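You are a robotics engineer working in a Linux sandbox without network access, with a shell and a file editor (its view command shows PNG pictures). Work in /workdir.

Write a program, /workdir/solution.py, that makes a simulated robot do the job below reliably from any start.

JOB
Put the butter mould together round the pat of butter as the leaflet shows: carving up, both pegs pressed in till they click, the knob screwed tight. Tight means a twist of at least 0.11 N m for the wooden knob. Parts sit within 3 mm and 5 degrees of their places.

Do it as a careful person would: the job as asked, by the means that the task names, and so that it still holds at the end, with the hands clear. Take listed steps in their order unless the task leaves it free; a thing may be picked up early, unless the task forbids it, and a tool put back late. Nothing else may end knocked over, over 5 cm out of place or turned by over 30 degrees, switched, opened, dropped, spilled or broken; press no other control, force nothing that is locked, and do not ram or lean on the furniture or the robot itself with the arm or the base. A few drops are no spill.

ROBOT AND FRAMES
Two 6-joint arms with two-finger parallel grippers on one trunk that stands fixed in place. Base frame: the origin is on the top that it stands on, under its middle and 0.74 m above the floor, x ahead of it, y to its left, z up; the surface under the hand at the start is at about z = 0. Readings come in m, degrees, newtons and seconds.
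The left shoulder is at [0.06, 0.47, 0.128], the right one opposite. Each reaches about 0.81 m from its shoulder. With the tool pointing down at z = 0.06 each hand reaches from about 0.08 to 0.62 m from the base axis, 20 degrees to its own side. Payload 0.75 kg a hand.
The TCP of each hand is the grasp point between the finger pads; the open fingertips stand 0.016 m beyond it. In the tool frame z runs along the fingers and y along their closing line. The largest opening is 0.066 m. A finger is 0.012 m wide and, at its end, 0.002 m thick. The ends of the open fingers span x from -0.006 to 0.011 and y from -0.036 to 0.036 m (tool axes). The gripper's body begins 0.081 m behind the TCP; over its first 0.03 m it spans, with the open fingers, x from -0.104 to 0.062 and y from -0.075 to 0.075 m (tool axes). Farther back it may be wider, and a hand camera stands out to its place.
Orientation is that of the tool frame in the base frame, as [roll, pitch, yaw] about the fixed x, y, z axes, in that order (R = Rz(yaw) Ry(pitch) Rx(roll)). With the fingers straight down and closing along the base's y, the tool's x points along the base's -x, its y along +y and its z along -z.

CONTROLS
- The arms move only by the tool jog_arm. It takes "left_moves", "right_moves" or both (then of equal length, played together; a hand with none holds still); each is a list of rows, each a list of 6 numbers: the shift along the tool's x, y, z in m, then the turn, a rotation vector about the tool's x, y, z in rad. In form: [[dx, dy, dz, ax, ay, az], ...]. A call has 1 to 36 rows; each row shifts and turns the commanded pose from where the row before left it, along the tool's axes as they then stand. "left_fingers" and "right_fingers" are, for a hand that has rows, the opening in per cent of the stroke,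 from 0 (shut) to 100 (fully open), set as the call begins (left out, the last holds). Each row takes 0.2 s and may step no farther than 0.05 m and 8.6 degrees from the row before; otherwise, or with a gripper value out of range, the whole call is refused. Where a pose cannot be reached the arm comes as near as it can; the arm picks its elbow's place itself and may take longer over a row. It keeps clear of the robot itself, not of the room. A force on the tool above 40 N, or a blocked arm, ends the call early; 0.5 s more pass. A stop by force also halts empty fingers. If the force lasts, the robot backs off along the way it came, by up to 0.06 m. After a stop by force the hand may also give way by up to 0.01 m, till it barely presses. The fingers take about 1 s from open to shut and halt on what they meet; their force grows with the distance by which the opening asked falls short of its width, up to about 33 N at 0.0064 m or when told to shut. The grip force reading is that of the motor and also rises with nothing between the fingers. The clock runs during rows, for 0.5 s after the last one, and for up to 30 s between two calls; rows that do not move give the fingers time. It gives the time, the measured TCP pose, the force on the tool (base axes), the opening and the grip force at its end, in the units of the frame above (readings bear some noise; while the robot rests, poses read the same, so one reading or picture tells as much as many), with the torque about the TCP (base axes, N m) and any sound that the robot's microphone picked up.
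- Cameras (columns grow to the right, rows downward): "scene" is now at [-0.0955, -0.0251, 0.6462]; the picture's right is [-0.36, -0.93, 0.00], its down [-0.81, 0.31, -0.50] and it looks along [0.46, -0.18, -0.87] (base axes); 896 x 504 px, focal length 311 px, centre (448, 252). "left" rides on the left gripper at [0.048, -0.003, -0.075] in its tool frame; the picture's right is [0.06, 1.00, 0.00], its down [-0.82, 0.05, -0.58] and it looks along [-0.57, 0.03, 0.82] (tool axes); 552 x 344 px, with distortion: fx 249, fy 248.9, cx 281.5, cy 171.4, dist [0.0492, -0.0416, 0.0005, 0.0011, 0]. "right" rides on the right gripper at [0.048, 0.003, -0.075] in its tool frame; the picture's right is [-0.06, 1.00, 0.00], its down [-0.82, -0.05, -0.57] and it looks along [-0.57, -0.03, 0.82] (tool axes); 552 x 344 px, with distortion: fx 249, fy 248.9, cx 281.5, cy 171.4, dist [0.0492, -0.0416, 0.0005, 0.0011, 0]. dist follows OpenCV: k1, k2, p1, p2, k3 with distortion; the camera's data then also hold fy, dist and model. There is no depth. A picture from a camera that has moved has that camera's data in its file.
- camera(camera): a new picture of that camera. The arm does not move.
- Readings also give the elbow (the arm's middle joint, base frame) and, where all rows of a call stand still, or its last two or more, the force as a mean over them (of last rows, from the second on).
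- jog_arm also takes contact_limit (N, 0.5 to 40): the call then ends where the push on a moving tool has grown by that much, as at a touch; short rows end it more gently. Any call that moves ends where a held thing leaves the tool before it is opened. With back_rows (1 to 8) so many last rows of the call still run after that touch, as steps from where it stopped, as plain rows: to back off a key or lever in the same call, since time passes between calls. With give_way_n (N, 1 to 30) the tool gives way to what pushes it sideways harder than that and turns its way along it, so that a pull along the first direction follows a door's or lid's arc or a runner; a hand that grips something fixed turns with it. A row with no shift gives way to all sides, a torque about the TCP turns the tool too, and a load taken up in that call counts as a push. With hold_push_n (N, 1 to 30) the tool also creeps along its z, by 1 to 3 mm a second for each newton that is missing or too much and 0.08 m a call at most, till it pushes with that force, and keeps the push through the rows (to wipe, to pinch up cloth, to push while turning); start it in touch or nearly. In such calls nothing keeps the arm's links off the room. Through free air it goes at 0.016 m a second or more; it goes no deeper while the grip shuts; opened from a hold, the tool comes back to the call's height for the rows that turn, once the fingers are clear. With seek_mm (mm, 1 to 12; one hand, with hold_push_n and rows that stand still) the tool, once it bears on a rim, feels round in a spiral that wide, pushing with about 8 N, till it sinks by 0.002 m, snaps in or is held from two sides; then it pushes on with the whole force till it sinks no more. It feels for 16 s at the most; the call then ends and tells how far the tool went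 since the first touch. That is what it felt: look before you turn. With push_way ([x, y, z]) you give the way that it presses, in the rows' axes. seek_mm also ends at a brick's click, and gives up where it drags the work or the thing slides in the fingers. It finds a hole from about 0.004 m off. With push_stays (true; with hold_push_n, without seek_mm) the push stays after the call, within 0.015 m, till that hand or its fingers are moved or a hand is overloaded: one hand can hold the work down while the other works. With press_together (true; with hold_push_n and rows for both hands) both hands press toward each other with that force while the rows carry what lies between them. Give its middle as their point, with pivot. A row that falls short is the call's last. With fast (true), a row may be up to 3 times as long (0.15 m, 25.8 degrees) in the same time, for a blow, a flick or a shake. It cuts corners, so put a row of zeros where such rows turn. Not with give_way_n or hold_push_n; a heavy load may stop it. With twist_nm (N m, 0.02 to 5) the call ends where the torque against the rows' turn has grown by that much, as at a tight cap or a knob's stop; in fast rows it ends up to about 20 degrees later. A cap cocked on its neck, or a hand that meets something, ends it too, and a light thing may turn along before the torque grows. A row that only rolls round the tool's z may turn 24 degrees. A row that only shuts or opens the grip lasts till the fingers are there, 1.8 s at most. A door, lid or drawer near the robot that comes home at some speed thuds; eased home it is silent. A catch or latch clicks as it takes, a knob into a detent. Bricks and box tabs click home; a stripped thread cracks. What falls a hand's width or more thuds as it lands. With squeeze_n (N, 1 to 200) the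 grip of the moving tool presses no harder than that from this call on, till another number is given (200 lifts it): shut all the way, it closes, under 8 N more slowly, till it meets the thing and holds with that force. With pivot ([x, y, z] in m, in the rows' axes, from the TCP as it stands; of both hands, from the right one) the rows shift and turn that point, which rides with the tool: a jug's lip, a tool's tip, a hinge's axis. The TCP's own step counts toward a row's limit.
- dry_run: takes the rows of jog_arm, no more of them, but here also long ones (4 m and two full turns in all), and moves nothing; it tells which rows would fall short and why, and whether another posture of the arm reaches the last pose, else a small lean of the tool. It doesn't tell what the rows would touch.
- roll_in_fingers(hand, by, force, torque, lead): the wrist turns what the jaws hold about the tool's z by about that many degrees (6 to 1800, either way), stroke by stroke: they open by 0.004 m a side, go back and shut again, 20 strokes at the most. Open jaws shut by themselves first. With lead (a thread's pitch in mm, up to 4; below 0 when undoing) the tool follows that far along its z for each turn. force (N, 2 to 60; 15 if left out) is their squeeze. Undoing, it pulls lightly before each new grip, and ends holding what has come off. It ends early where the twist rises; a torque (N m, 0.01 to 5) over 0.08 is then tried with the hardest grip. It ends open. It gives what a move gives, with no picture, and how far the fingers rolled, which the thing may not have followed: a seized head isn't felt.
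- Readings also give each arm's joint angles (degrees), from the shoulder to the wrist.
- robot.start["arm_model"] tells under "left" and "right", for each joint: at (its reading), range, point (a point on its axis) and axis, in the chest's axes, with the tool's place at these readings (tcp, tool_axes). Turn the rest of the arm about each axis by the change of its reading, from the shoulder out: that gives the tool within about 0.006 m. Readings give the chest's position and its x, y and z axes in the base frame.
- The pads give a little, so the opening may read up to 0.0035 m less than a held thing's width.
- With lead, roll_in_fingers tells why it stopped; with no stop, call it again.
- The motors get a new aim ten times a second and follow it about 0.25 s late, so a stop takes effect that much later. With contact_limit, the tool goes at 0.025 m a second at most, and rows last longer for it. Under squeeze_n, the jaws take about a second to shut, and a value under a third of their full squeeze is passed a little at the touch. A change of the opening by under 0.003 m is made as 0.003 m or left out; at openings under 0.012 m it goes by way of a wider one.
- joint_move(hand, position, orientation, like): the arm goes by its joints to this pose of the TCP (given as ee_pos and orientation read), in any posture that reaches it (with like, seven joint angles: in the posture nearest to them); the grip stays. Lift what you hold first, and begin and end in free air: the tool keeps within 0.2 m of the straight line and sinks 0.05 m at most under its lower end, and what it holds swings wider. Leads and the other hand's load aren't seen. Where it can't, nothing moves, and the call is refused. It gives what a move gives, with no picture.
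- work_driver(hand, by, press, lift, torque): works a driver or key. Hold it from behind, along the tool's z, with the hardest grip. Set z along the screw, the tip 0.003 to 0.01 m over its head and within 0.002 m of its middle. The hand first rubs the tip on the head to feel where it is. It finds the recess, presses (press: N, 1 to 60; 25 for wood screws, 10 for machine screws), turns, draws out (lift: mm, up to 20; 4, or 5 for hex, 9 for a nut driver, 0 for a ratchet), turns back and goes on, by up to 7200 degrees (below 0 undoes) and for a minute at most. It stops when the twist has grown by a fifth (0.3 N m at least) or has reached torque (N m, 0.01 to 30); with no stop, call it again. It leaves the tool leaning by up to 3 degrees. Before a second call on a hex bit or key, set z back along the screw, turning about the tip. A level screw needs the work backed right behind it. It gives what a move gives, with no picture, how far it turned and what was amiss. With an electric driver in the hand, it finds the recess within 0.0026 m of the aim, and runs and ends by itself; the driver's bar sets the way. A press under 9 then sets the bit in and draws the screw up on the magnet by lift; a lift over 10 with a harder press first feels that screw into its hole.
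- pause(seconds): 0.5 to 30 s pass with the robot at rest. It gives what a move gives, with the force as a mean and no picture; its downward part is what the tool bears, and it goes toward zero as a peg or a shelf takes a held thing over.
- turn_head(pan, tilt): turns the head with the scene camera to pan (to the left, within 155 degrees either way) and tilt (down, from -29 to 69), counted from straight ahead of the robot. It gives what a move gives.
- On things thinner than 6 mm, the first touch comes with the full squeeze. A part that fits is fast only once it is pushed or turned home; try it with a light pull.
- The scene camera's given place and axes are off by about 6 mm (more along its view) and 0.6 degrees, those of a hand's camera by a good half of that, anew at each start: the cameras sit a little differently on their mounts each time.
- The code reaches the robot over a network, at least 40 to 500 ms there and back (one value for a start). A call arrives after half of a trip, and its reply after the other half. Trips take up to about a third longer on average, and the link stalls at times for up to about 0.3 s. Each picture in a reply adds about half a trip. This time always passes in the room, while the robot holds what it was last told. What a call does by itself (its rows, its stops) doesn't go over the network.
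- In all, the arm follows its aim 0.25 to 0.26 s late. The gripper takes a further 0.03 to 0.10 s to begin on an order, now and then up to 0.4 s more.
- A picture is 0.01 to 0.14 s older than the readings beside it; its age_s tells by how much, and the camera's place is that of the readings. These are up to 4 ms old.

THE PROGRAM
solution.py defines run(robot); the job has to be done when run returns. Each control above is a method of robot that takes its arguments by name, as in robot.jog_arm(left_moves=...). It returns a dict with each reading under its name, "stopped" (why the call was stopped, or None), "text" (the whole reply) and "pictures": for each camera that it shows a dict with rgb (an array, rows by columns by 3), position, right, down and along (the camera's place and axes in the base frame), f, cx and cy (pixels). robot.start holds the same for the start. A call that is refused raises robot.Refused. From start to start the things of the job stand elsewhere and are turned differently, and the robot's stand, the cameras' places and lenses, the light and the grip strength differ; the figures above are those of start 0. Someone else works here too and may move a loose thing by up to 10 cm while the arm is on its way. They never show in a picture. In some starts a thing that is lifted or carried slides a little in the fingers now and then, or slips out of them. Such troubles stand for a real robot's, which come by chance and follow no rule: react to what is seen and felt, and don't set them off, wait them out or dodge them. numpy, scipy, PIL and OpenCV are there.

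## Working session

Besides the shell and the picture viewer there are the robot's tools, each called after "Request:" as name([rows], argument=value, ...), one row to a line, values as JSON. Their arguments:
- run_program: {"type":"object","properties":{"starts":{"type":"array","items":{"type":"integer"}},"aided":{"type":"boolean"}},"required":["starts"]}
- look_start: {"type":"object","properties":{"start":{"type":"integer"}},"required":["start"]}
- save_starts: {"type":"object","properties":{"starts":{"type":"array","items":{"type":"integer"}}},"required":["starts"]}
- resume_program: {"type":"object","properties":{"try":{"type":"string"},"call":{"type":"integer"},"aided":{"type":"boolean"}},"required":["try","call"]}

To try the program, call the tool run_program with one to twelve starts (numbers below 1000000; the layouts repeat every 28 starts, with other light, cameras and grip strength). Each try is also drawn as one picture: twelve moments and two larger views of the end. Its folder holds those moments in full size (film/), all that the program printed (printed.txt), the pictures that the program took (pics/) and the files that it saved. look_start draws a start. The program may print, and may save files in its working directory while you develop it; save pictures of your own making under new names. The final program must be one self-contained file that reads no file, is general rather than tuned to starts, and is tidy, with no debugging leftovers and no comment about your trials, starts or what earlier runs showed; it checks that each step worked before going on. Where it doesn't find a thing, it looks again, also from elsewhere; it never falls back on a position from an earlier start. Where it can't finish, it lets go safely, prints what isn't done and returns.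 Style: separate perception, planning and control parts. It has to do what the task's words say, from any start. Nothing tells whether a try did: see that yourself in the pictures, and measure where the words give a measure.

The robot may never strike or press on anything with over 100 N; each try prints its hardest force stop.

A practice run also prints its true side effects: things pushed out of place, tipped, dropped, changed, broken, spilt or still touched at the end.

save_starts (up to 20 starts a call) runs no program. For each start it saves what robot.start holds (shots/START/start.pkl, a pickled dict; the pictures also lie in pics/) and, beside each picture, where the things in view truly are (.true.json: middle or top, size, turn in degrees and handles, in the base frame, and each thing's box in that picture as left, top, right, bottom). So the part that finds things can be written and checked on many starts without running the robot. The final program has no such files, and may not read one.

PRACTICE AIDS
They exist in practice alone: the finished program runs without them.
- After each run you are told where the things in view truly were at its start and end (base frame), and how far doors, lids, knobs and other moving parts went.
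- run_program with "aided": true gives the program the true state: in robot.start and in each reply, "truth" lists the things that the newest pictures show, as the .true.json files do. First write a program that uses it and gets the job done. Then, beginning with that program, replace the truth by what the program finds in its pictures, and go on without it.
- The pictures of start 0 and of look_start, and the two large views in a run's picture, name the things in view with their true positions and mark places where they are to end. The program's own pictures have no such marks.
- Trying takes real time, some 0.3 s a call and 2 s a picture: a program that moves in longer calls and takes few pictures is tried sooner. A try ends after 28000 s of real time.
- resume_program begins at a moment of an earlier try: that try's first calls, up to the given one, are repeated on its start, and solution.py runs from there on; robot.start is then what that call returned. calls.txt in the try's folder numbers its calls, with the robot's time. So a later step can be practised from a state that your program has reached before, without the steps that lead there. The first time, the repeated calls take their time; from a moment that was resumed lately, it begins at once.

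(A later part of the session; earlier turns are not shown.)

```bash
cd /workdir; sed -n 1,330p src/c_perception.py
```

```text
# ======================================================================
# Perception
# ======================================================================

# How many pixels a whole edge may be seen off its true place.
EDGE_BIAS = 0.35


class Picture:
    """A camera's picture together with the camera's pose."""

    def __init__(self, data):
        self.rgb = np.asarray(data["rgb"])
        self.focal = np.array([data["f"], data.get("fy") or data["f"]])
        self.centre = np.array([data["cx"], data["cy"]])
        self.distortion = np.zeros(5) if data.get("dist") is None else np.array(data["dist"], float)
        left, _, right = np.linalg.svd(np.array([data["right"], data["down"], data["along"]]).T)
        self.pose = frame(left @ right, data["position"])
        self.light = cv2.GaussianBlur((self.rgb.astype(np.float32) / 255) ** 2.2, (0, 0), 0.6)
        self.clear = np.zeros(self.rgb.shape[:2], np.uint8)
        self.clear[3:-3, 3:-3] = 1
        self.fields = {}
        self.redness = np.log((self.light[..., 0] + 0.002) / (self.light[..., 2] + 0.002))
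        self.warm = self.new = None

    def pixels(self, points):
        local = (points - self.pose[:3, 3]) @ self.pose[:3, :3]
        depth = np.maximum(local[..., 2], MM)
        x, y = local[..., 0] / depth, local[..., 1] / depth
        r2 = np.minimum(x * x + y * y, 2.2)
        k1, k2, p1, p2, k3 = self.distortion
        gain = 1 + r2 * (k1 + r2 * (k2 + r2 * k3))
        return np.stack([x * gain + 2 * p1 * x * y + p2 * (r2 + 2 * x * x),
                         y * gain + p1 * (r2 + 2 * y * y) + 2 * p2 * x * y], -1) * self.focal + self.centre

    @staticmethod
    def sample(image, pixels, how=cv2.INTER_LINEAR):
        flat = np.clip(pixels, -9, 9999).reshape(-1, 1, 2).astype(np.float32)
        rows = [cv2.remap(image, flat[k:k + 32000], None, how) for k in range(0, len(flat), 32000)]
        values = np.concatenate(rows) if rows else np.zeros((0,) + image.shape[2:])
        return values.reshape(pixels.shape[:-1] + image.shape[2:])

    def shows(self, pixels):
        return self.sample(self.clear, pixels, cv2.INTER_NEAREST) > 0

    def in_sight(self, points, others):
        """Which of the points are in the picture, with none of the other things before them."""
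        keep = self.shows(self.pixels(points))
        for other, pose in others:
            back = inverse(pose)
            keep[keep] = ~behind(carry(back, points[keep]), carry(back, self.pose[None, :3, 3])[0], other.boxes)
        return keep

    def board_redness(self, board, others):
        points = carry(board, np.array(list(itertools.product(span(0.14, 0.01), span(0.4, 0.01), [MM]))))
        return np.percentile(self.sample(self.redness, self.pixels(points[self.in_sight(points, others)])), 35)

    def mark_warm(self, board_redness):
        """Marks what has the colour of wood or butter, unlike racks, work board and arms; glare may be either."""
        self.warm = np.clip((self.redness - board_redness - 0.6) / 0.3, 0.5 * (self.rgb.min(2) > 225), 1)
        self.warm = self.warm.astype(np.float32)

    def mark_new(self, things):
        """Marks what has a part's colour where only the work board, the first of the things, should show."""
        bare = self.silhouette(TILES, things[0][1])
        for shape, pose in things[2:]:
            bare &= 1 - cv2.dilate(self.silhouette(shape, pose), np.ones((9, 9), np.uint8))
        self.new = bare * np.maximum(2 * self.warm - 1, 0)

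    def mask_edges(self, things):
        """Leaves out the edges of the known things."""
        known = np.zeros_like(self.clear)
        for k, (shape, pose) in enumerate(things):
            if isinstance(shape, Shape):
                points, tangents, _ = edges_in_sight(self, shape, pose, things[:k] + things[k + 1:])
                strokes = self.pixels(carry(pose, points[:, None] + tangents[:, None] * [[-2 * MM], [2 * MM]]))
                cv2.polylines(known, strokes.round().astype(np.int32), False, 1, 4)
        self.clear &= 1 - known
        self.fields = {}

    def warmth(self, shape, poses, others):
        """For each pose, the share of the shape's face that has a part's colour."""
        core = thinned([shape.core], 60)[0]
        core = core[self.in_sight(carry(poses[len(poses) // 2], core), others)]
        if self.warm is None or len(core) < 6:
            return np.ones(len(poses))
        pixels = self.pixels(carry(poses, core))
        shown = self.shows(pixels)
        return (self.sample(self.warm, pixels) * shown).sum(1) / np.maximum(shown.sum(1), 1)

    def mask_fingers(self, tool, opening):
        share = np.linspace(0, 1, 8)[:, None]
        outer = FINGER_TIP + (FINGER_OUTER - FINGER_TIP) * share
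        inner = FINGER_HEEL + (FINGER_INNER - FINGER_HEEL) * 1.15 * share
        rim = np.r_[inner[::-1], outer, FINGER_OUTER + Y * 0.07 * share]
        hidden = np.zeros_like(self.clear)
        for side in (1, -1):
            polygon = self.pixels(carry(tool, on_finger(rim, side, opening)))
            polygon = np.r_[polygon, [[polygon[-1, 0], 2 * len(hidden)]]]
            cv2.fillPoly(hidden, [polygon.round().astype(np.int32)], 1)
        self.clear &= 1 - cv2.dilate(hidden, np.ones((7, 7), np.uint8))

    def edge_field(self, blur):
        """Each pixel's edge direction as a doubled angle, shorter where the edge is faint."""
        if blur not in self.fields:
            smooth = cv2.GaussianBlur(self.rgb.astype(np.float32), (0, 0), blur)
            gx, gy = cv2.Sobel(smooth, cv2.CV_32F, 1, 0) / 8, cv2.Sobel(smooth, cv2.CV_32F, 0, 1) / 8
            xx, xy, yy = (gx * gx).sum(2), (gx * gy).sum(2), (gy * gy).sum(2)
            field = np.dstack([xx - yy, 2 * xy]) / (xx + yy + 30 / blur ** 2)[..., None]
            self.fields[blur] = cv2.GaussianBlur(field * self.clear[..., None], (0, 0), 0.6 * blur)
        return self.fields[blur]

    def find_edges(self, pixels, normals, reach):
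        """How far along its normal each pixel's edge lies, and how sure that is (0 to 1)."""
        offsets = span(reach + 1, 0.5)
        along = normals[:, None, None, ::-1] * [-1, 1] * np.array([-1.2, 0, 1.2])[:, None]
        line = pixels[:, None] + offsets[:, None] * normals[:, None]
        light = np.maximum(self.sample(self.light, line[:, :, None] + along, cv2.INTER_CUBIC).mean(2), 0)
        slope = np.linalg.norm(light[:, 2:] - light[:, :-2], axis=2)
        shade = 255 * light ** (1 / 2.2)
        contrast = np.linalg.norm(shade[:, 3:-1] - shade[:, 1:-3], axis=2)
        before, middle, after = slope[:, :-2], slope[:, 1:-1], slope[:, 2:]
        contrast *= (middle >= before) & (middle > after) & self.shows(line[:, 2:-2])
        offsets = offsets[2:-2]
        best = np.arange(len(pixels)), np.argmax(np.sqrt(contrast) * np.exp(-(offsets / reach) ** 2), 1)
        curve = np.minimum(before[best] - 2 * middle[best] + after[best], -1e-9)
        fine = 0.5 * np.clip(0.5 * (before[best] - after[best]) / curve, -1, 1)
        return offsets[best[1]] + fine, np.clip((contrast[best] - 3) / 8, 0, 1)

    def silhouette(self, shape, pose):
        covered = np.zeros_like(self.clear)
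        for bounds in shape.boxes:
            corners = self.pixels(carry(pose, box_points(bounds, 1))).clip(-2000, 3000)
            cv2.fillConvexPoly(covered, cv2.convexHull(corners.round().astype(np.int32)), 1)
        return covered

    def projected_edges(self, pose, points, tangents):
        """Pixels and unit normals of edge points; poses may come in a stack."""
        pixels = self.pixels(carry(pose, points))
        along = unit(self.pixels(carry(pose, points + 0.1 * MM * tangents)) - pixels)
        return pixels, along[..., ::-1] * [-1, 1]


def edges_in_sight(picture, shape, pose, others=(), gap=0.0):
    """The shape's edge points, tangents and edge numbers that the picture should show.

    With `gap`, marks and edges that run closer to each other than so many pixels are left out.
    """
    eye = picture.pose[:3, 3]
    points, tangents, edge = shape.outline(carry(inverse(pose), eye[None])[0])
    placed = carry(pose, points)
    pixels, normals = picture.projected_edges(pose, points, tangents)
    keep = picture.in_sight(placed, others) & (np.abs((unit(placed - eye) * (tangents @ pose[:3, :3].T)).sum(1)) < 0.97)
    points, tangents, edge, pixels, normals = (a[keep] for a in (points, tangents, edge, pixels, normals))
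    keep = (edge >= 0) | (gap == 0)
    if gap and len(points):
        a, b = cKDTree(pixels).query_pairs(gap + 3, output_type="ndarray").T
        across = np.abs(((pixels[a] - pixels[b]) * normals[a]).sum(1))
        close = (edge[a] != edge[b]) & (np.abs((normals[a] * normals[b]).sum(1)) > 0.9)
        close &= (across < gap) & (across > 0.3)
        keep[a[close]] = keep[b[close]] = False
    return points[keep], tangents[keep], edge[keep]


def thinned(arrays, most):
    pick = np.linspace(0, len(arrays[0]) - 1, min(most, len(arrays[0]))).astype(int)
    return [array[pick] for array in arrays]


def edge_agreement(picture, edges, poses, blur):
    """For each pose, how well the picture's edges run along the given ones (-1 to 1)."""
    scores = []
    for first in range(0, len(poses), 1000):
        pixels, normals = picture.projected_edges(poses[first:first + 1000], *edges[:2])
        field = picture.sample(picture.edge_field(blur), pixels)
        nx, ny = normals[..., 0], normals[..., 1]
        scores.append((field[..., 0] * (nx * nx - ny * ny) + 2 * field[..., 1] * nx * ny).mean(1))
    return np.concatenate(scores)


def pose_grid(pose, shifts, turns=((0, 0, 0),)):
    """The pose under every combination of the shifts (three lists) and the turns."""
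    shifts = np.array(list(itertools.product(*shifts)))
    poses = np.tile(pose, (len(turns), len(shifts), 1, 1))
    poses[..., :3, :3] = (turn(np.array(turns, float)) @ pose[:3, :3])[:, None]
    poses[..., :3, 3] += shifts
    return poses.reshape(-1, 4, 4)


class Fit:
    """A pose that fits a picture, the share of its edges found there, and what they tell of the pose."""

    def __init__(self, pose, quality=0.0, count=0, information=np.zeros((6, 6))):
        self.pose, self.quality, self.count, self.information = pose, quality, count, information


def edge_slopes(picture, pose, points, normals):
    """The pixels of edge points, and how they move along their normals as the pose is nudged."""
    trials = np.array([pose] + [nudged(pose, 1e-6 * step) for step in np.eye(6)])
    pixels = picture.pixels(carry(trials, points))
    return pixels[0], ((pixels[1:] - pixels[0]) * normals).sum(-1).T / 1e-6


def weighed(slope, weight, edge):
    """The slopes times their weights, given that each edge as a whole may be seen a little off its place."""
    members = (edge == np.unique(edge)[:, None]) * weight
    shared = members @ slope / (members.sum(1) + EDGE_BIAS ** -2)[:, None]
    return slope * weight[:, None] - members.T @ shared


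def telling(picture, shape, pose, others):
    """The information that a fit to this view would give."""
    points, tangents, edge = edges_in_sight(picture, shape, pose, others, gap=3)
    if len(points) < 12:
        return np.zeros((6, 6))
    slope = edge_slopes(picture, pose, points, picture.projected_edges(pose, points, tangents)[1])[1]
    return slope.T @ weighed(slope, np.ones(len(edge)), edge)


def weights(sigma, axes=EYE):
    """The information in standard deviations along and about the given axes."""
    whiten = np.kron(np.eye(2), axes.T) / sigma[:, None]
    return whiten.T @ whiten


def fit_edges(picture, shape, pose, prior, others=(), reaches=(5, 3, 2, 1.5)):
    """Moves the pose till the shape's edges lie on the picture's; `prior` is the information that holds it back."""
    expected = pose
    for reach in reaches:
        points, tangents, edge = edges_in_sight(picture, shape, pose, others, gap=2.2 if reach <= 3 else 0)
        if len(points) < 12:
            return Fit(pose)
        pixels, normals = picture.projected_edges(pose, points, tangents)
        offset, sure = picture.find_edges(pixels, normals, reach)
        targets = pixels + normals * offset[:, None]
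        for _ in range(4):
            pixels, slope = edge_slopes(picture, pose, points, normals)
            miss = ((pixels - targets) * normals).sum(1)
            pull = weighed(slope, sure / (1 + (miss / (0.2 * reach)) ** 2) / (0.4 * reach) ** 2, edge).T
            change = np.linalg.solve(pull @ slope + prior, pull @ miss + prior @ difference(pose, expected))
            pose = nudged(pose, -change)
    say = np.sqrt((slope * np.linalg.solve(slope.T @ slope + prior, slope.T).T).sum(1))
    quality = np.average(sure * np.exp(-0.5 * (miss / 0.6) ** 2), weights=say)
    return Fit(pose, quality * min(1, 0.3 + picture.warmth(shape, pose[None], others)[0]), len(points), pull @ slope)


def best_fit(picture, shape, poses, prior, others=(), blur=1.5, tries=3):
    """Fits the shape, beginning from the most promising of the poses."""
    edges = thinned(edges_in_sight(picture, shape, poses[len(poses) // 2], others), 160)
    best = Fit(poses[len(poses) // 2])
    if len(edges[0]) < 12:
        return best
    scores = edge_agreement(picture, edges, poses, blur) + 0.5 * picture.warmth(shape, poses, others)
    probes = picture.pixels(carry(poses, thinned(edges, 5)[0]))
    for _ in range(tries):
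        top = np.argmax(scores)
        fit = fit_edges(picture, shape, poses[top], prior, others)
        best = max(best, fit, key=lambda f: f.quality * min(1, 1.3 * f.count / len(edges[0])))
        scores[np.linalg.norm(probes - probes[top], axis=-1).mean(1) < 3 * blur] = -1
        if best.quality > 0.92 or scores.max() < 0:
            break
    return best


def grip_prior(tool, pose, sigma):
    """The information on a held part's pose, from standard deviations at the pads and along the tool's axes."""
    at_pads = lever(carry(tool, PADS[None])[0] - pose[:3, 3])
    return at_pads.T @ weights(sigma, tool[:3, :3]) @ at_pads


def fit_held(picture, shape, tool, grip, slack, others):
    """Fits a part that may have slid by `slack` between the fingers, and swung about their closing line."""
    prior, pads, fits = grip_prior(tool, tool @ grip, spread([4, 2, 4], [1, 5, 1])), frame(position=PADS), []
    for reach in [3 * MM, slack][:1 + (slack > 3 * MM)]:
        step = max(reach / 6, MM)
        shifts = pose_grid(np.eye(4), [span(reach, step), span(2 * MM, 2 * MM), span(reach, step)],
                           np.outer(span(reach / MM * 1.5 * DEG, step / MM * DEG), Y))
        fits.append(best_fit(picture, shape, tool @ pads @ shifts @ inverse(pads) @ grip, prior, others,
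                             max(1.2, step / MM), 4))
        if fits[0].quality > 0.85:
            break
    return max(fits, key=lambda fit: fit.quality)


def fuse(poses, priors, views):
    """The poses of some things that best suit their priors and their fits in the pictures of several cameras.

    A view holds a fit for each thing, and how far its camera's pose may be off, as seen at the first thing.
    """
    blocks = np.eye(6 * (len(poses) + len(views))).reshape(-1, 6, 6 * (len(poses) + len(views)))
    rows = [(block, np.zeros(6), prior) for block, prior in zip(blocks, priors + [weights(s) for _, s in views])]
    steady = len(rows)
    for (fits, _), camera in zip(views, blocks[len(poses):]):
        for fit, pose, block in zip(fits, poses, blocks):
            if fit.quality > 0.5:
                rows.append((block + lever(pose[:3, 3] - poses[0][:3, 3]) @ camera, difference(fit.pose, pose),
                             fit.information))
    trust = np.ones(len(rows))
    for _ in range(8):
        change = np.linalg.solve(sum(t * a.T @ w @ a for t, (a, _, w) in zip(trust, rows)),
                                 sum(t * a.T @ w @ b for t, (a, b, w) in zip(trust, rows)))
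        trust[steady:] = [1 / (1 + (a @ change - b) @ w @ (a @ change - b) / 30) for a, b, w in rows[steady:]]
    dbg("fuse", trust[steady:], blocks[-1] @ change / spread(1, 1))
    return [nudged(pose, block @ change) for pose, block in zip(poses, blocks)]


def ground_height(points, board):
    local = carry(inverse(board), points)
    return BOARD_TOP * np.all(np.abs(local[..., :2]) < SHAPES["board"].bounds[1, :2], -1)


def laid(shape, lying, yaw, spot):
    """The level pose of a shape that lies in a given way with its middle over a spot."""
    corners = box_points(shape.bounds, 1) @ lying.T
    return frame(turn(Z * yaw), spot) @ frame(lying, -np.r_[corners.mean(0)[:2], corners[:, 2].min()])


def resting(shape, pose, board):
    """The pose in which the shape comes to rest there: flat, or leaning on the board's edge."""
    middle = carry(pose, shape.bounds.mean(0)[None])[0]
    points = carry(pose, shape.skin)
    points = points[points[:, 2] < middle[2]]
    arm = points - middle
    lift, roll, pitch = linprog([1, 0, 0], -np.c_[np.ones(len(arm)), arm[:, 1], -arm[:, 0]],
                                points[:, 2] - ground_height(points, board),
                                bounds=[(None, None), (-0.3, 0.3), (-0.3, 0.3)]).x
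    tilt = turn([roll, pitch, 0])
    return frame(tilt @ pose[:3, :3], middle + Z * lift + tilt @ (pose[:3, 3] - middle))
```

```bash
cd /workdir; sed -n 330,560p src/c_perception.py; cat src/d_world.py
```

```text
def rests_near(shape, pose, board):
    """The resting poses that a slightly wrong idea of the board's edge leaves open."""
    found = []
    for shift in [(0, 0, 0), *itertools.product((0.012, -0.012), (0.012, -0.012), [0])]:
        rest = resting(shape, pose, shifted(board, shift))
        new = all(apart(rest, other)[0] > 4 * MM or apart(rest, other)[1] > 4 * DEG for other in found)
        if new and apart(rest, pose)[1] < 0.29:
            found.append(rest)
    return found or [pose]


class Survey:
    """Finds the work board and the loose parts in a picture of the scene camera."""

    def __init__(self, picture):
        self.picture = picture
        logs = np.log(picture.light + 0.002)
        patch = np.array(list(itertools.product(span(0.1, 0.005) + 0.35, span(0.3, 0.005), [BOARD_TOP])))
        seen = picture.sample(logs, picture.pixels(patch)[picture.shows(picture.pixels(patch))])
        blue = seen[:, 2] - seen[:, 0]
        logs -= np.median(seen[blue >= np.percentile(blue, 70)], 0)
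        self.tones = np.dstack([logs[..., 0] - logs[..., 1], logs[..., 2] - logs[..., 1], logs[..., 1]])

    def likeness(self, kind, others):
        """How much each pixel that shows none of the other things has the colour of this kind of part."""
        likeness = np.exp(-0.5 * (((self.tones - COLOURS[kind]) / [0.2, 0.22, 0.8]) ** 2).sum(2))
        for shape, pose in others:
            if shape is not SHAPES["board"]:
                likeness *= 1 - self.picture.silhouette(shape, pose)
        return likeness.astype(np.float32)

    def board(self):
        poses = pose_grid(at(350, 0, 12), (span(0.1, 0.005), span(0.2, 0.005), [0]),
                          Z * span(6 * DEG, 1 * DEG)[:, None])
        return best_fit(self.picture, SHAPES["board"], poses, weights(spread([20, 20, 10], [1, 1, 5])))

    def merit(self, shape, pose, likeness, others):
        """Rewards edges and colour where the pose has them, and punishes the colour round about."""
        edges = edges_in_sight(self.picture, shape, pose, others)
        if len(edges[0]) < 12:
            return 0
        inside = self.picture.silhouette(shape, pose)
        around = cv2.dilate(inside, np.ones((15, 15))) - cv2.dilate(inside, np.ones((3, 3)))
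        colour = ((likeness * inside).sum() - (likeness ** 2 * around).sum()) / inside.sum()
        return edge_agreement(self.picture, edges, pose[None], 0.8)[0] + colour

    def candidates(self, shape, lying, board, likeness):
        """The likeliest level poses of a part that lies in a given way, by colour and edges."""
        picture, found = self.picture, []
        places = np.array(list(itertools.product(span(0.3, 0.005) + 0.35, span(0.6, 0.005), [0])))
        places[:, 2] = ground_height(places, board)
        density = picture.sample(cv2.GaussianBlur(likeness, (0, 0), 5),
                                 picture.pixels(places + 0.7 * Z * np.ptp((shape.bounds @ lying.T)[:, 2])))
        spots = places[density > 0.3 * density.max()]
        tiles = np.unique(np.floor(spots[:, :2] / 0.12), axis=0, return_inverse=True)[1].ravel()
        round_part = shape.profile is not None and lying is EYE
        yaws = [0] if round_part else np.arange(0, 180 if lying is EYE else 360, 6)
        for tile, yaw in itertools.product(np.unique(tiles), yaws):
            poses = np.tile(laid(shape, lying, yaw * DEG, np.zeros(3)), (np.sum(tiles == tile), 1, 1))
            poses[:, :3, 3] += spots[tiles == tile]
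            edges = thinned(edges_in_sight(picture, shape, poses[len(poses) // 2]), 70)
            if len(edges[0]) > 12:
                inside = picture.pixels(carry(poses, thinned([shape.core], 30)[0]))
                scores = edge_agreement(picture, edges, poses, 1.2) + 0.7 * picture.sample(likeness, inside).mean(1)
                found += [(scores[k], poses[k]) for k in np.argsort(-scores)[:2]]
        chosen = []
        for _, pose in sorted(found, key=lambda item: -item[0])[:100]:
            if all(apart(pose, other)[0] > 0.008 or apart(pose, other)[1] > 10 * DEG for other in chosen):
                chosen.append(pose)
        return chosen[:6]

    def near(self, shape, pose, likeness, others):
        prior = weights(spread([10, 10, 1], [1, 1, 8]))
        pose = fit_edges(self.picture, shape, pose, prior, others, reaches=(4, 3, 2, 1.5)).pose
        return Fit(pose, self.merit(shape, pose, likeness, others))

    def find(self, kind, board, others):
        """The best fit of a kind of part anywhere but in the places of the other things."""
        shape, best = SHAPES[kind], Fit(None)
        likeness = self.likeness(kind, others)
        for lying in LYING.get(kind, [EYE]):
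            for pose in self.candidates(shape, lying, board, likeness):
                for rest in rests_near(shape, pose, board):
                    best = max(best, self.near(shape, rest, likeness, others), key=lambda fit: fit.quality)
        return best

    def mark_new(self, part, others):
        """Marks where the picture shows something of the part's colour that was not there before."""
        picture, before = self.picture, part.backdrop
        picture.mark_warm(picture.board_redness(others[0][1], others))
        picture.new = self.likeness(part.kind, others if before is None else [])
        if before is not None:
            ratio = np.log(cv2.GaussianBlur(picture.light + 0.01, (0, 0), 1) / before.light)
            change = np.linalg.norm(ratio - np.median(ratio, (0, 1)), axis=2)
            changed = np.clip((change - 0.15) / 0.15, 0, 1)
            picture.new = changed * np.sqrt(picture.new) * (1 - 0.7 * before.covered)
            picture.warm = picture.warm * np.maximum(changed, np.maximum(before.covered, 0.4))

    def newest_spot(self, but):
        """Where most is marked as new, away from the given spots."""
        spots = np.array(list(itertools.product(span(0.32, 0.005) + 0.37, span(0.6, 0.005), [0.04])))
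        for spot in but:
            spots = spots[np.linalg.norm(spots - spot, axis=1) > 0.05]
        return spots[np.argmax(self.picture.sample(cv2.GaussianBlur(self.picture.new, (0, 0), 8),
                                                   self.picture.pixels(spots)))]


class Backdrop:
    """The scene as it was while a part still lay in a known place, and the pixels that the part covered."""

    def __init__(self, picture, part):
        self.light = cv2.GaussianBlur(picture.light + 0.01, (0, 0), 1)
        self.covered = cv2.dilate(picture.silhouette(part.shape, part.pose), np.ones((7, 7))).astype(np.float32)


class Search:
    """Finds a part that may lie in any way near a spot, from the scene's picture and some from close by.

    Poses climb first on where the pictures' colours leave room for the part, then on their edges as well.
    """

    CELL = 4 * MM

    def __init__(self, shape, spot, scene, pictures, things):
        self.shape, self.pictures, self.things = shape, pictures, things
        self.chance, self.middle = np.random.default_rng(0), shape.bounds.mean(0)
        reach = span(np.linalg.norm(np.ptp(shape.bounds, axis=0)) / 2 + 0.06, self.CELL)
        grid = np.stack(np.meshgrid(spot[0] + reach, spot[1] + reach, np.arange(-0.012, 0.18, self.CELL),
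                                    indexing="ij"), -1)
        self.cells = cells = grid.reshape(-1, 3)
        self.room = np.min([box_distance(carry(inverse(pose), cells), other.boxes)
                            for other, pose in things + [TABLE]], 0).reshape(grid.shape[:3])
        for picture in pictures:
            picture.mark_new(things)
        votes = [(picture.sample(picture.new + 2 * picture.warm - 2, picture.pixels(cells))
                  * picture.in_sight(cells, things)) for picture in [scene] + pictures]
        self.votes = gaussian_filter(np.mean(votes, 0).reshape(grid.shape[:3]), 0.6)
        inside = self.chance.uniform(*shape.bounds, (3000, 3))
        self.inside = inside[box_distance(inside, shape.boxes) < 0][:60]
        self.hull = np.concatenate(thinned([shape.skin], 50) + [box_points(b, 1) for b in shape.boxes[:3]])
        for picture in pictures:
            picture.mask_edges(things)

    def at(self, volume, poses, points):
        places = (carry(poses, points) - self.cells[0]) / self.CELL
        return map_coordinates(volume, np.moveaxis(places, -1, 0), order=1, mode="nearest")

    def colour(self, poses):
        """How well the poses suit the pictures' colours, while they touch other things but are not inside them."""
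        room = self.at(self.room, poses, self.hull)
        return (self.at(self.votes, poses, self.inside).mean(-1)
                - np.maximum(np.abs(room.min(-1)) - 3 * MM, 0) / 0.03 + np.minimum(room + MM, 0).mean(-1) / 0.004)

    def near(self, poses, count, step):
        """For each pose, itself and some more about a step from it."""
        change = self.chance.normal(size=(len(poses), count, 6)) * self.chance.uniform(0.2, 1, (len(poses), count, 1))
        change[:, 0] = 0
        change[..., :3] *= step
        change[..., 3:] *= step / np.hypot(np.roll(self.size, 1), np.roll(self.size, 2)) * 2.5
        turns = turn(change[..., 3:].reshape(-1, 3)).reshape(len(poses), count, 3, 3)
        motion = np.tile(np.eye(4), (len(poses), count, 1, 1))
        motion[..., :3, :3], motion[..., :3, 3] = turns, change[..., :3] + self.middle - turns @ self.middle
        return poses[:, None] @ motion

    @property
    def size(self):
        return np.ptp(self.shape.bounds, axis=0)

    def distinct(self, poses, scores, most, gap):
        """The best of the poses that put the shape in different places."""
        corners, chosen = carry(poses, box_points(self.shape.bounds, 1)), []
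        for k in np.argsort(-scores):
            gaps = np.linalg.norm(corners[chosen][:, :, None] - corners[k], axis=-1).min(2).mean(1)
            if len(chosen) < most and np.all(gaps > gap):
                chosen.append(k)
        return poses[chosen]

    def by_colour(self):
        likely = self.cells[np.argsort(-np.where(self.room > 0, self.votes, -9).ravel())[:1500]]
        poses = np.tile(np.eye(4), (20000, 1, 1))
        poses[:, :3, :3] = Rotation.random(len(poses), random_state=0).as_matrix()
        poses[:, :3, 3] = self.chance.choice(likely, len(poses)) - poses[:, :3, :3] @ self.middle
        poses = poses[np.argsort(-self.colour(poses))[:600]]
        for step in np.geomspace(12 * MM, 3 * MM, 10):
            trials = self.near(poses, 12, step)
            poses = trials[np.arange(len(poses)), self.colour(trials).argmax(1)]
        return self.distinct(poses, self.colour(poses), 80, 6 * MM)

    def by_edges(self, pose, step):
        """The best pose about a step from the given one, and its score."""
        trials = self.near(pose[None], 150, step)[0]
        scores = 0.5 * self.colour(trials)
        for picture in self.pictures:
            edges = edges_in_sight(picture, self.shape, pose, self.things)
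            if len(edges[0]) > 5:
                agreement = edge_agreement(picture, thinned(edges, 70), trials, 1.2 if step < 2.5 * MM else 2.5)
                scores += (agreement - 0.2) * len(edges[0]) / self.usual
        return trials[scores.argmax()], scores.max()

    def flips(self, pose):
        """The poses in which the shape fills the same box."""
        centre = frame(position=self.middle)
        return [pose @ centre @ frame(turn(axis * np.pi)) @ inverse(centre) for axis in (0 * X, X, Y, Z)]

    def polished(self, pose):
        """The pose fitted to the edges of all pictures at once, with the fits to each."""
        for reaches in ((4, 3), (2, 1.5)):
            prior = weights(spread(3, 3))
            fits = [fit_edges(picture, self.shape, pose, prior, self.things, reaches) for picture in self.pictures]
            pose = fuse([pose], [prior], [([fit], spread(1.5, 0.3)) for fit in fits])[0]
        return pose, fits

    def best(self, seeds):
        poses = np.array([*self.by_colour(), *seeds])
        self.usual = len(self.pictures) * len(self.shape.outline(np.ones(3))[0])
        for steps, most in (((6, 4, 3), 30), ((4, 3, 2, 2), 4), ((3, 2, 1.5, 1, 1), 3)):
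            for step in steps:
                poses, scores = map(np.array, zip(*[self.by_edges(pose, step * MM) for pose in poses]))
            dbg("search", np.sort(scores)[::-1][:8])
            poses = self.distinct(poses, scores, most, 4 * MM)
            if most == 4:
                poses = np.array([flip for pose in poses for flip in self.flips(pose)])
        pose, fits = self.polished(poses[0])
        dbg("polished", *[f"{fit.quality:.2f}/{fit.count}" for fit in fits], difference(pose, poses[0]) / spread(1, 1))
        return Fit(pose, np.average([fit.quality for fit in fits], weights=[fit.count + 1 for fit in fits]))


class Part:
    """What is known of a part: where it is, and whether it is in a hand, in its seat or propped up by a rack or so."""

    def __init__(self, kind, pose=None, propped=False):
        self.kind, self.shape, self.pose, self.propped = kind, SHAPES[kind], pose, propped
        self.seat = self.holder = self.backdrop = None
        self.doubts, self.failed, self.sought = 0, [], []

    def failures(self, arm, grasp):
        """How often this arm has failed to get the part with a like grasp."""
        return sum(one is arm and apart(other.tool, grasp.tool)[1] < 25 * DEG for one, other in self.failed)


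class World:
    """The things on the table as last seen."""

    LOOSE = ("base", "butter", "plate", "block", "yoke", "yoke", "knob")

    def __init__(self):
        self.forget()

    def forget(self):
        self.board = None
        self.parts = [Part(kind) for kind in self.LOOSE]
        self.parts += [Part(kind, propped=True) for kind in RACKED for _ in RACKED[kind]]
        self.base = self.parts[0]

    def of_kind(self, kind):
        return [part for part in self.parts if part.kind == kind]

    def loose(self):
        """The parts that lie about by themselves, or may do so."""
        return [part for part in self.parts
                if part.seat is None and part.holder is None and (part.doubts or not part.propped)]

    def set_board(self, pose):
        self.board = levelled(pose, BOARD_TOP)
        for kind in RACKED:
            for part, place in zip(self.of_kind(kind), RACKED[kind]):
                if part.propped:
                    part.pose = self.board @ place

    def move_base(self, pose):
        """Takes the seated parts along."""
        self.base.pose = pose
        for part in self.parts:
            if part.seat is not None:
                part.pose = pose @ part.seat

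    def move_all(self, motion):
        """Moves all but the base."""
        self.board = motion @ self.board
        for part in self.parts[1:]:
            if part.pose is not None:
                part.pose = motion @ part.pose

    def mould(self):
        """The base with the boards that are seated in it as one shape, and the parts that make it up."""
        parts = [part for part in self.parts if part.seat is not None and part.kind in ("block", "side", "end")]
        return Group([(self.base.shape, np.eye(4))] + [(part.shape, part.seat) for part in parts]), [self.base] + parts

    def open_seats(self, kind):
        return [seat for seat in SEATS[kind] if all(apart(part.seat, seat)[0] > 0.02 for part in self.of_kind(kind)
                                                    if part.seat is not None)]

    def props(self, kind):
        """The free places in racks and in the mould where a part of this kind can stand."""
        places = [self.board @ place for place in RACKED.get(kind, [])]
        places += [self.base.pose @ seat for seat in self.open_seats(kind)]
        return [place for place in places if all(part.pose is None or apart(part.pose, place)[0] > 0.02
                                                 for part in self.of_kind(kind))]

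    def things(self, *but):
        """Shapes and poses of all that stands on the table."""
        return ([(SHAPES["board"], self.board), (LEAFLET[0], self.board @ LEAFLET[1])]
                + [(part.shape, part.pose) for part in self.parts
                   if part.pose is not None and part.holder is None and part not in but])


def levelled(pose, height):
    return frame(turn(Z * np.arctan2(pose[1, 0], pose[0, 0])), [pose[0, 3], pose[1, 3], height])


class Calibration:
    """How an arm's true joint angles and its camera's true mount differ from the readings."""

    MOUNTS = {"left": frame(turn([-0.4901, -0.4604, 1.4583]), [0.0478, -0.0028, -0.0743]),
              "right": frame(turn([-0.4695, -0.4968, 1.5731]), [0.048, 0.0031, -0.0744])}
    PRIOR = np.array([2.5] * 6 + [0.7] * 3) * DEG

    def __init__(self, name, kinematics):
        self.kinematics = kinematics
        self.read_mount = self.mount = self.MOUNTS[name]
        self.terms = np.zeros(9)
        self.views = []
        self.board_redness = None

    def error(self, q, terms=None):
        """True less read angles: an offset for each joint, and a sag for the three that carry weight."""
        terms = self.terms if terms is None else terms
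        upper, fore, hand = np.sin(np.cumsum([q[1] + Kinematics.BEND, q[2] - Kinematics.BEND, q[4]]))
        sag = terms[6:] * [upper + 0.6 * fore + 0.2 * hand - 1, fore + 0.4 * hand - 1, hand]
        return terms[:6] + [0, sag[0], sag[1], 0, sag[2], 0]

    def true_angles(self, read_pose, terms=None):
        q = self.kinematics.solve(read_pose)
        return q + self.error(q, terms)

    def read_angles(self, q):
        return q - self.error(q - self.error(q))

    def fit_mount(self, data, opening):
        """Finds the camera's place on the hand from a picture of the open fingers."""
        picture = Picture(data)
        picture.pose = self.read_mount
        grid = pose_grid(np.eye(4), [span(9 * MM, MM)] * 3)
        fit = best_fit(picture, finger_shape(opening), grid, weights(spread(3, 0.25)))
        dbg("mount", fit.quality, difference(fit.pose, np.eye(4)) / spread(1, 1))
        if fit.quality > 0.5:
            self.mount = inverse(fit.pose) @ self.read_mount


def fit_joints(calibrations, base):
    """Fits the arms' joint errors and the base's pose to all views of the base; returns that pose."""
    def base_pose(x):
        return nudged(base, np.r_[x[-3:-1], 0, 0, 0, x[-1]])

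    def misses(x):
        out = [x[-3:] / [0.01, 0.01, 2 * DEG]]
        for calibration, terms in zip(calibrations, x[:-3].reshape(-1, 9)):
            out.append(terms / calibration.PRIOR)
            for read_pose, seen in calibration.views:
                tool = calibration.kinematics.forward(calibration.true_angles(read_pose, terms))
                out.append(difference(tool @ calibration.mount @ seen, base_pose(x)) / spread(0.7, 0.15))
        return np.concatenate(out)

    guess = np.r_[np.concatenate([c.terms for c in calibrations]), np.zeros(3)]
    x = least_squares(misses, guess, x_scale=0.01).x
    x = least_squares(misses, x, x_scale=0.01, loss="cauchy", f_scale=3).x
    for calibration, terms in zip(calibrations, x[:-3].reshape(-1, 9)):
        calibration.terms = terms
    return base_pose(x)
```

```bash
cd /workdir; cat src/e_observer.py src/g_arm.py
```

```text
class Observer:
    """Keeps the world up to date from the cameras' pictures."""

    # The least merit of a part found in a survey; the least quality of a fit that is believed, of one that shows
    # its thing to be there, and of one that does so where nothing else is expected.
    FOUND, SEEN, GLIMPSED, TRACED = 0.6, 0.55, 0.4, 0.3

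    def __init__(self, world, arms):
        self.world, self.arms = world, arms

    def hands(self, looker, but=None):
        """The other hand and the held parts, as things that hide others from an arm's camera."""
        return ([hand_at(arm.tool, arm.opening) for arm in self.arms if arm is not looker]
                + [(arm.part.shape, arm.tool @ arm.grip) for arm in self.arms if arm.part not in (None, but)])

    # ---- the whole table

    def scene(self, data):
        """A survey of the scene camera's picture, with the camera's pose set right by the work board."""
        picture = Picture(data)
        survey = Survey(picture)
        seen = survey.board().pose
        if self.world.board is None:
            self.world.set_board(seen)
        picture.pose = self.world.board @ inverse(seen) @ picture.pose
        return survey

    def confirmed(self, survey, part):
        """Whether the part is where it was, or at least hidden there."""
        others = self.world.things(part)
        if survey.picture.in_sight(carry(part.pose, part.shape.core), others).mean() < 0.5:
            return True
        fit = survey.near(part.shape, part.pose, survey.likeness(part.kind, others), others)
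        dbg("confirm", part.kind, fit.quality, difference(fit.pose, part.pose) / spread(1, 1))
        return fit.quality > self.FOUND and apart(fit.pose, part.pose)[0] < 6 * MM

    def take_stock(self, survey):
        """Confirms where the loose parts lie, and looks for those that are not there."""
        world, base = self.world, self.world.base.pose
        missing = [part for part in world.loose()
                   if part.pose is None or part.doubts > 1 or not self.confirmed(survey, part)]
        for part in missing:
            part.doubts += part.propped and part.pose is not None
            part.pose = None
        for part in [part for part in missing if part.doubts < 2]:
            fit = survey.find(part.kind, world.board, world.things())
            dbg("find", part.kind, fit.quality, fit.pose is not None and difference(fit.pose, np.eye(4)) / spread(1, 1))
            if fit.quality > self.FOUND:
                part.pose, part.propped = fit.pose, False
        if world.base in missing and base is not None:
            found = base if world.base.pose is None else world.base.pose
            world.move_base(min(found, found @ at(0, 0, 0, 180), key=lambda pose: apart(pose, base)[1]))

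    def hint(self, survey, part):
        """The likeliest spot for a lost part, of those where it has not yet been sought, and some poses to try."""
        world = self.world
        survey.mark_new(part, world.things())
        guess = survey.find(part.kind, world.board, world.things()).pose
        spot = survey.newest_spot(part.sought)
        if part.backdrop is None and not part.sought and guess is not None:
            spot = guess[:3, 3]
        part.sought.append(spot)
        dbg("hint", part.kind, spot / MM)
        return spot, [pose for pose in [guess] + world.props(part.kind)
                      if pose is not None and np.linalg.norm(pose[:2, 3] - spot[:2]) < 0.08]

    def search(self, part, spot, seeds, scene, pictures):
        """Finds a lost part in the pictures of a spot."""
        fit = Search(part.shape, spot, scene, pictures, self.world.things()).best(seeds)
        dbg("FOUND", part.kind, fit.quality, fit.pose[:3, 3] / MM, fit.pose[2, :3])
        part.doubts = int(fit.quality < self.GLIMPSED)
        if not part.doubts:
            part.pose, part.propped, part.sought = fit.pose, True, []

    def calibration_view(self, arm, surveyed):
        """Looks at the base and learns from it how the arm's readings are off."""
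        world, calibration = self.world, arm.calibration
        picture = arm.look()
        grid = pose_grid(world.base.pose, [span(0.048, 0.004)] * 2 + [span(0.012, 0.012)],
                         np.outer(span(9 * DEG, 3 * DEG), Z))
        fit = best_fit(picture, world.base.shape, grid, weights(spread(20, 5)), world.things(world.base), 3, 5)
        dbg("calibrate", arm.name, fit.quality, difference(fit.pose, world.base.pose) / spread(1, 1))
        if fit.quality > 0.7 and len(calibration.views) > 1 and apart(fit.pose, world.base.pose)[0] > 0.02:
            raise Trouble("the base is not where it was")
        if fit.quality > 0.5:
            calibration.board_redness = picture.board_redness(world.board, world.things())
            calibration.views.append((arm.read, inverse(picture.pose) @ fit.pose))
            world.base.pose = fit_joints([each.calibration for each in self.arms], surveyed)

    # ---- one part

    def spot(self, arm, part, reach, guesses=None):
        """Measures a part that should lie within `reach` of where it was last seen."""
        picture, fits, step = arm.look(), [], max(1.5 * MM, reach / 8)
        twist = [0] if part.shape.profile is not None else span(reach / MM * 0.5 * DEG, step / MM * DEG)
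        others = self.world.things(part) + self.hands(arm, part)
        for guess in guesses or [part.pose]:
            grid = pose_grid(guess, [span(reach, step)] * 2 + [span(4 * MM * bool(part.holder), 2 * MM)],
                             np.outer(twist, Z))
            fits.append(best_fit(picture, part.shape, grid, weights(spread([8, 8, 3], [1.5, 1.5, 6])), others,
                                 step / MM))
        fit = max(fits, key=lambda f: f.quality)
        dbg("spot", part.kind, fit.quality, fit.count, difference(fit.pose, part.pose) / spread(1, 1))
        if fit.quality < self.TRACED:
            part.doubts += 1
            part.seat = part.seat if part.doubts < 3 else None
            raise Trouble(f"the {part.kind} is not where it was")
        part.pose = fit.pose

    def in_hand(self, arm, slack=3 * MM):
        """Measures how the held part sits in the fingers."""
        picture = arm.look()
        fit = fit_held(picture, arm.part.shape, arm.tool, arm.centred_grip(), slack,
                       self.world.things() + self.hands(arm, arm.part))
        dbg("held", fit.quality, fit.count, difference(inverse(arm.tool) @ fit.pose, arm.grip) / spread(1, 1))
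        if fit.quality > self.SEEN:
            arm.grip = inverse(arm.tool) @ fit.pose

    # ---- a part and the mould

    def fit_mould(self, picture, others):
        mould, members = self.world.mould()
        wide = 3 if self.world.base.doubts else 1
        grid = pose_grid(self.world.base.pose, [span(wide * 8 * MM, 2 * MM)] * 2 + [span(3 * MM, 3 * MM)],
                         np.outer(span(wide * 2 * DEG, DEG), Z))
        return best_fit(picture, mould, grid, weights(spread([5, 5, 3], [1, 1, 2])),
                        self.world.things(*members) + others, 2)

    def combine(self, part, pose, prior, fits):
        """Moves the base to where both hands' cameras see it, and returns the part's pose then.

        `fits` holds the mould's and the part's fit for each camera, that of the working hand first.
        """
        dbg("fits", *[f"{fit.quality:.2f}/{fit.count}" for pair in fits for fit in pair])
        self.world.base.doubts = int(max(mould.quality for mould, _ in fits) < self.GLIMPSED)
        if self.world.base.doubts:
            raise Trouble("the mould is not to be seen where it should be")
        if max(fit.quality for _, fit in fits) < self.SEEN:
            raise Trouble(f"the {part.kind} is not to be seen where it should be")
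        base, pose = fuse([levelled(self.world.base.pose, BASE_TOP), pose],
                          [weights(spread([5, 5, 2], [0.7, 0.7, 2])), prior],
                          list(zip(fits, (spread(0.01, 0.01), spread(3, 0.7)))))
        dbg("base", difference(base, self.world.base.pose) / spread(1, 1))
        self.world.move_base(base)
        return pose

    def sight(self, arm, watcher, slack=3 * MM):
        """Measures the held part against the mould."""
        part, pictures, fits = arm.part, [arm.look(), watcher.look()], []
        tool, grip = arm.tool, arm.centred_grip()
        for picture, hand in zip(pictures, ([], [hand_at(tool, arm.opening)])):
            fits.append([self.fit_mould(picture, hand + [(part.shape, tool @ grip)]),
                         fit_held(picture, part.shape, tool, grip, slack + 2 * MM * len(hand),
                                  self.world.things() + hand)])
        if part.kind == "knob" and fits[0][1].quality > self.SEEN:
            fits[1][1] = Fit(None)
        prior = grip_prior(tool, tool @ grip, spread([4, 0.5, 4], [0.7, 6, 0.7]))
        grip = inverse(tool) @ self.combine(part, tool @ grip, prior, fits)
        dbg("grip", difference(grip, arm.grip) / spread(1, 1))
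        arm.grip = grip

    def inspect(self, arm, watcher, part, place):
        """The measured pose of a part that should be at a place in the mould."""
        world, fits = self.world, []
        for looker in (arm, watcher):
            picture, hands = looker.look(), self.hands(looker)
            mould = self.fit_mould(picture, hands + [(part.shape, world.base.pose @ place)])
            base = mould.pose if mould.quality > self.SEEN else world.base.pose
            grid = pose_grid(base @ place, [span(3 * MM, 1.5 * MM)] * 2 + [span(6 * MM, 1.5 * MM) + 3 * MM])
            fits.append([mould, best_fit(picture, part.shape, grid, weights(spread([2, 2, 3], 2)),
                                         world.things(part) + hands)])
        return self.combine(part, world.base.pose @ place, weights(spread([2, 2, 4], 2)), fits)

    def risen(self, part, height):
        """Whether a seated part shows better so far above its seat than in it."""
        gains = []
        for arm in self.arms:
            picture, hands = arm.look(), self.hands(arm)
            mould = self.fit_mould(picture, hands + [(part.shape, shifted(part.pose, Z * height))])
            seat = (mould.pose if mould.quality > self.GLIMPSED else self.world.base.pose) @ part.seat
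            picture.warm = None
            low, high = (best_fit(picture, part.shape, pose_grid(pose, [span(1.5 * MM, 1.5 * MM)] * 3),
                                  weights(spread(1, 1.5)), self.world.things(part) + hands)
                         for pose in (seat, shifted(seat, Z * height)))
            gains.append(high.quality - low.quality)
        dbg("risen", *gains)
        return max(gains) > 0.1

# ======================================================================
# Control
# ======================================================================

# The fingers' squeeze in newtons: on butter, on the knob, and their hardest.
BUTTER_SQUEEZE, SCREWING_SQUEEZE, FULL_SQUEEZE = 4.5, 22, 200

# The twist in newton metres at which the knob is seated, and that which it must have taken, with a margin.
SNUG, TIGHT = 0.12, 0.15


class Arm:
    """Moves one arm. Poses given to it are true ones; `read` and `command` are as the motors count."""

    # How far each joint sags and how far its friction holds it back: by itself, and for a metre of lever.
    SAG = np.array([[0, -0.33, 0.55, 0, -0.1, 0], [0, 2.67, 0, 2.5, 2, 0]]) * DEG
    DRAG = np.array([[0.18, 0, 0.35, 0.17, 0.18, 0.17], [0, 1.6, 0, 0, 0, 0]]) * DEG
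    # How far each joint gives for a newton metre.
    GIVE = np.array([0.23, 0.23, 0.15, 0.95, 0.95, 0.95]) * DEG

    def __init__(self, robot, name):
        self.robot, self.name = robot, name
        self.kinematics = Kinematics([0.06, 0.47 if name == "left" else -0.47, 0.128])
        self.calibration = Calibration(name, self.kinematics)
        self.part = self.grip = self.taken = self.picture = None
        self.heard = ""
        self.trim, self.bias = np.zeros(6), np.eye(4)
        self.note(robot.start)
        self.command = self.read

    def note(self, reply):
        rotation = Rotation.from_euler("xyz", reply[self.name + "_orientation"], degrees=True).as_matrix()
        self.read = frame(rotation, reply[self.name + "_ee_pos"]) @ self.bias
        self.opening = reply[self.name + "_opening"]
        self.angles = reply[self.name + "_joint angles"]
        self.force = np.array(reply[self.name + "_wrist_force"])
        self.twist = reply[self.name + "_moment"][2]
        self.heard += reply.get("heard") or ""
        return reply

    @property
    def tool(self):
        return self.kinematics.forward(self.calibration.true_angles(self.read))

    def holds(self):
        """Whether the fingers stand as far apart as the part that they were shut on is wide."""
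        return self.part is not None and -4.5 * MM < self.opening - self.taken.width < 2.5 * MM

    def clicked(self):
        return "snap" in self.heard or "click" in self.heard

    def grasp(self):
        return Grasp(inverse(self.grip), self.taken.width)

    def centred_grip(self):
        """The grip as the pads allow it: the part may have slid along them and swung about their closing line."""
        motion = self.grip @ self.taken.tool
        swing = turn(Y * (turn_vector(motion[:3, :3]) @ Y))
        return frame(swing, (carry(motion, PADS[None])[0]) * [1, 0, 1] - swing @ PADS) @ inverse(self.taken.tool)

    def look(self):
        picture = Picture(self.robot.camera(camera=self.name)["pictures"][self.name])
        read = picture.pose @ inverse(self.calibration.read_mount)
        gap = difference(inverse(self.read) @ read, np.eye(4))
        if np.all(np.abs(gap) < spread(2, 0.5)):
            self.bias = nudged(self.bias, 0.25 * gap)
        self.read = read
        picture.pose = self.tool @ self.calibration.mount
        picture.mask_fingers(self.tool, self.opening)
        if self.calibration.board_redness is not None:
            picture.mark_warm(self.calibration.board_redness)
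        self.picture = picture if self.opening > FULL_OPENING - 2 * MM else self.picture
        return picture

    def jog(self, poses, opening=None, **options):
        """Commands the poses, one for each row. The robot sums up the rows, each taken to four decimals."""
        if opening is not None:
            options[self.name + "_fingers"] = float(np.clip(100 * opening / FULL_OPENING, 0, 100))
        poses = [pose for a, b in zip([self.command] + poses, poses) for pose in line(a, b, 0.048, 8.4 * DEG)]
        for start in range(0, len(poses), 36):
            command, rows = self.command, []
            for pose in poses[start:start + 36]:
                step = inverse(command) @ pose
                rows.append(np.r_[step[:3, 3], turn_vector(step[:3, :3])].round(4).tolist())
                command = command @ frame(turn(rows[-1][3:]), rows[-1][:3])
            reply = self.note(self.robot.jog_arm(**{self.name + "_moves": rows}, **options))
            self.command = command
            if reply["stopped"]:
                self.anchor()
                break
        return reply

    def wait(self, seconds):
        return self.note(self.robot.pause(seconds=seconds))

    def anchor(self, command=None):
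        """Commands a pose outright, by default the present one, so that the command is known again."""
        self.command = self.led(self.kinematics.solve(self.read), 0) if command is None else command
        orientation = Rotation.from_matrix(self.command[:3, :3]).as_euler("xyz", degrees=True)
        try:
            self.note(self.robot.joint_move(hand=self.name, position=self.command[:3, 3].tolist(),
                                            orientation=orientation.tolist(), like=list(self.angles)))
        except self.robot.Refused as refusal:
            dbg("EVENT anchor refused", refusal)
            if command is not None:
                return self.anchor()
            self.command = self.read @ inverse(self.bias)

    def led(self, q, way, push=0):
        """The command that brings the joints to q against their weight, their friction and a downward push."""
        levers = self.kinematics.levers(q)
        lead = way * (self.DRAG[0] + self.DRAG[1] * np.abs(levers)) - self.SAG[0] - self.SAG[1] * levers
        lead += push * self.GIVE * levers
        return self.kinematics.forward(q + lead + self.trim) @ inverse(self.bias)

    def run(self, postures, **options):
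        """Goes through the postures, given as the motors count them, one for each row."""
        postures = np.array([self.kinematics.solve(self.read), *postures])
        ways = np.tanh(np.diff(postures, axis=0) / (0.04 * DEG))
        poses = [self.led(q, way) for q, way in zip(postures[1:], ways)]
        reply = self.jog(poses + [poses[-1], self.led(postures[-1], 0)], **options)
        if reply["stopped"]:
            raise Trouble(f"the {self.name} arm was stopped: {reply['stopped']}")

    def follow(self, postures, speed=1.0, **options):
        """Goes through the true postures, gently at both ends."""
        postures = np.array([self.calibration.read_angles(q) for q in postures])
        poses = [self.kinematics.forward(q) for q in postures]
        efforts = [max(np.divide(apart(a, b), [0.035, 6.5 * DEG])) + 1e-6 for a, b in zip(poses, poses[1:])]
        along = np.cumsum([0] + efforts) / speed
        marks = [0]
        while marks[-1] < along[-1]:
            marks.append(marks[-1] + min(1, 0.2 + 0.7 * marks[-1], 0.15 + 0.45 * (along[-1] - marks[-1])))
        marks = np.array(marks[1:]) * along[-1] / marks[-1]
        self.trim = np.zeros(6)
        self.run(np.array([np.interp(marks, along, angles) for angles in postures.T]).T, **options)
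        self.anchor(self.command)
        dbg("anchored", difference(self.read, poses[-1]) / spread(1, 1))

    def trace(self, tools, **options):
        """Takes the tool through the true poses, one for each row."""
        self.run([self.calibration.read_angles(self.kinematics.solve(tool)) for tool in tools], **options)

    def reach(self, goal, step=5 * MM, **options):
        """Goes straight to a goal close by."""
        self.trace(line(self.tool, goal, step), **options)

    def settle(self, goal, within=spread([0.8, 0.8, 1.2], 0.3), tries=4):
        """Goes to the goal, and again till the tool rests there."""
        for count in range(tries):
            self.reach(goal)
            miss = difference(goal, self.tool)
            dbg("settle", miss / spread(1, 1))
            if np.all(np.abs(miss) < within):
                return
            if np.linalg.norm(miss[:3]) > (7 if count else 12) * MM:
                raise Trouble(f"something is in the way of the {self.name} arm")
            self.trim += 0.4 * (self.kinematics.solve(goal) - self.kinematics.solve(self.tool))

    def press(self, tool, forces):
        """Pushes straight down at this pose, with one of the forces for each row."""
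        q = self.calibration.read_angles(self.kinematics.solve(tool))
        return self.jog([self.led(q, 0, force) for force in forces])

    def screw(self, tools, push=0, **options):
        """Turns the tool clockwise through the true poses while it pushes down; returns whether a twist stopped it."""
        postures = [self.calibration.read_angles(self.kinematics.solve(tool)) for tool in tools]
        stopped = self.jog([self.led(q, np.eye(6)[5], push) for q in postures], **options)["stopped"]
        if stopped and "torque" not in stopped:
            raise Trouble(f"the {self.name} arm was stopped: {stopped}")
        return bool(stopped)

    def fingers(self, opening, **options):
        return self.jog([self.command], opening, **options)
```

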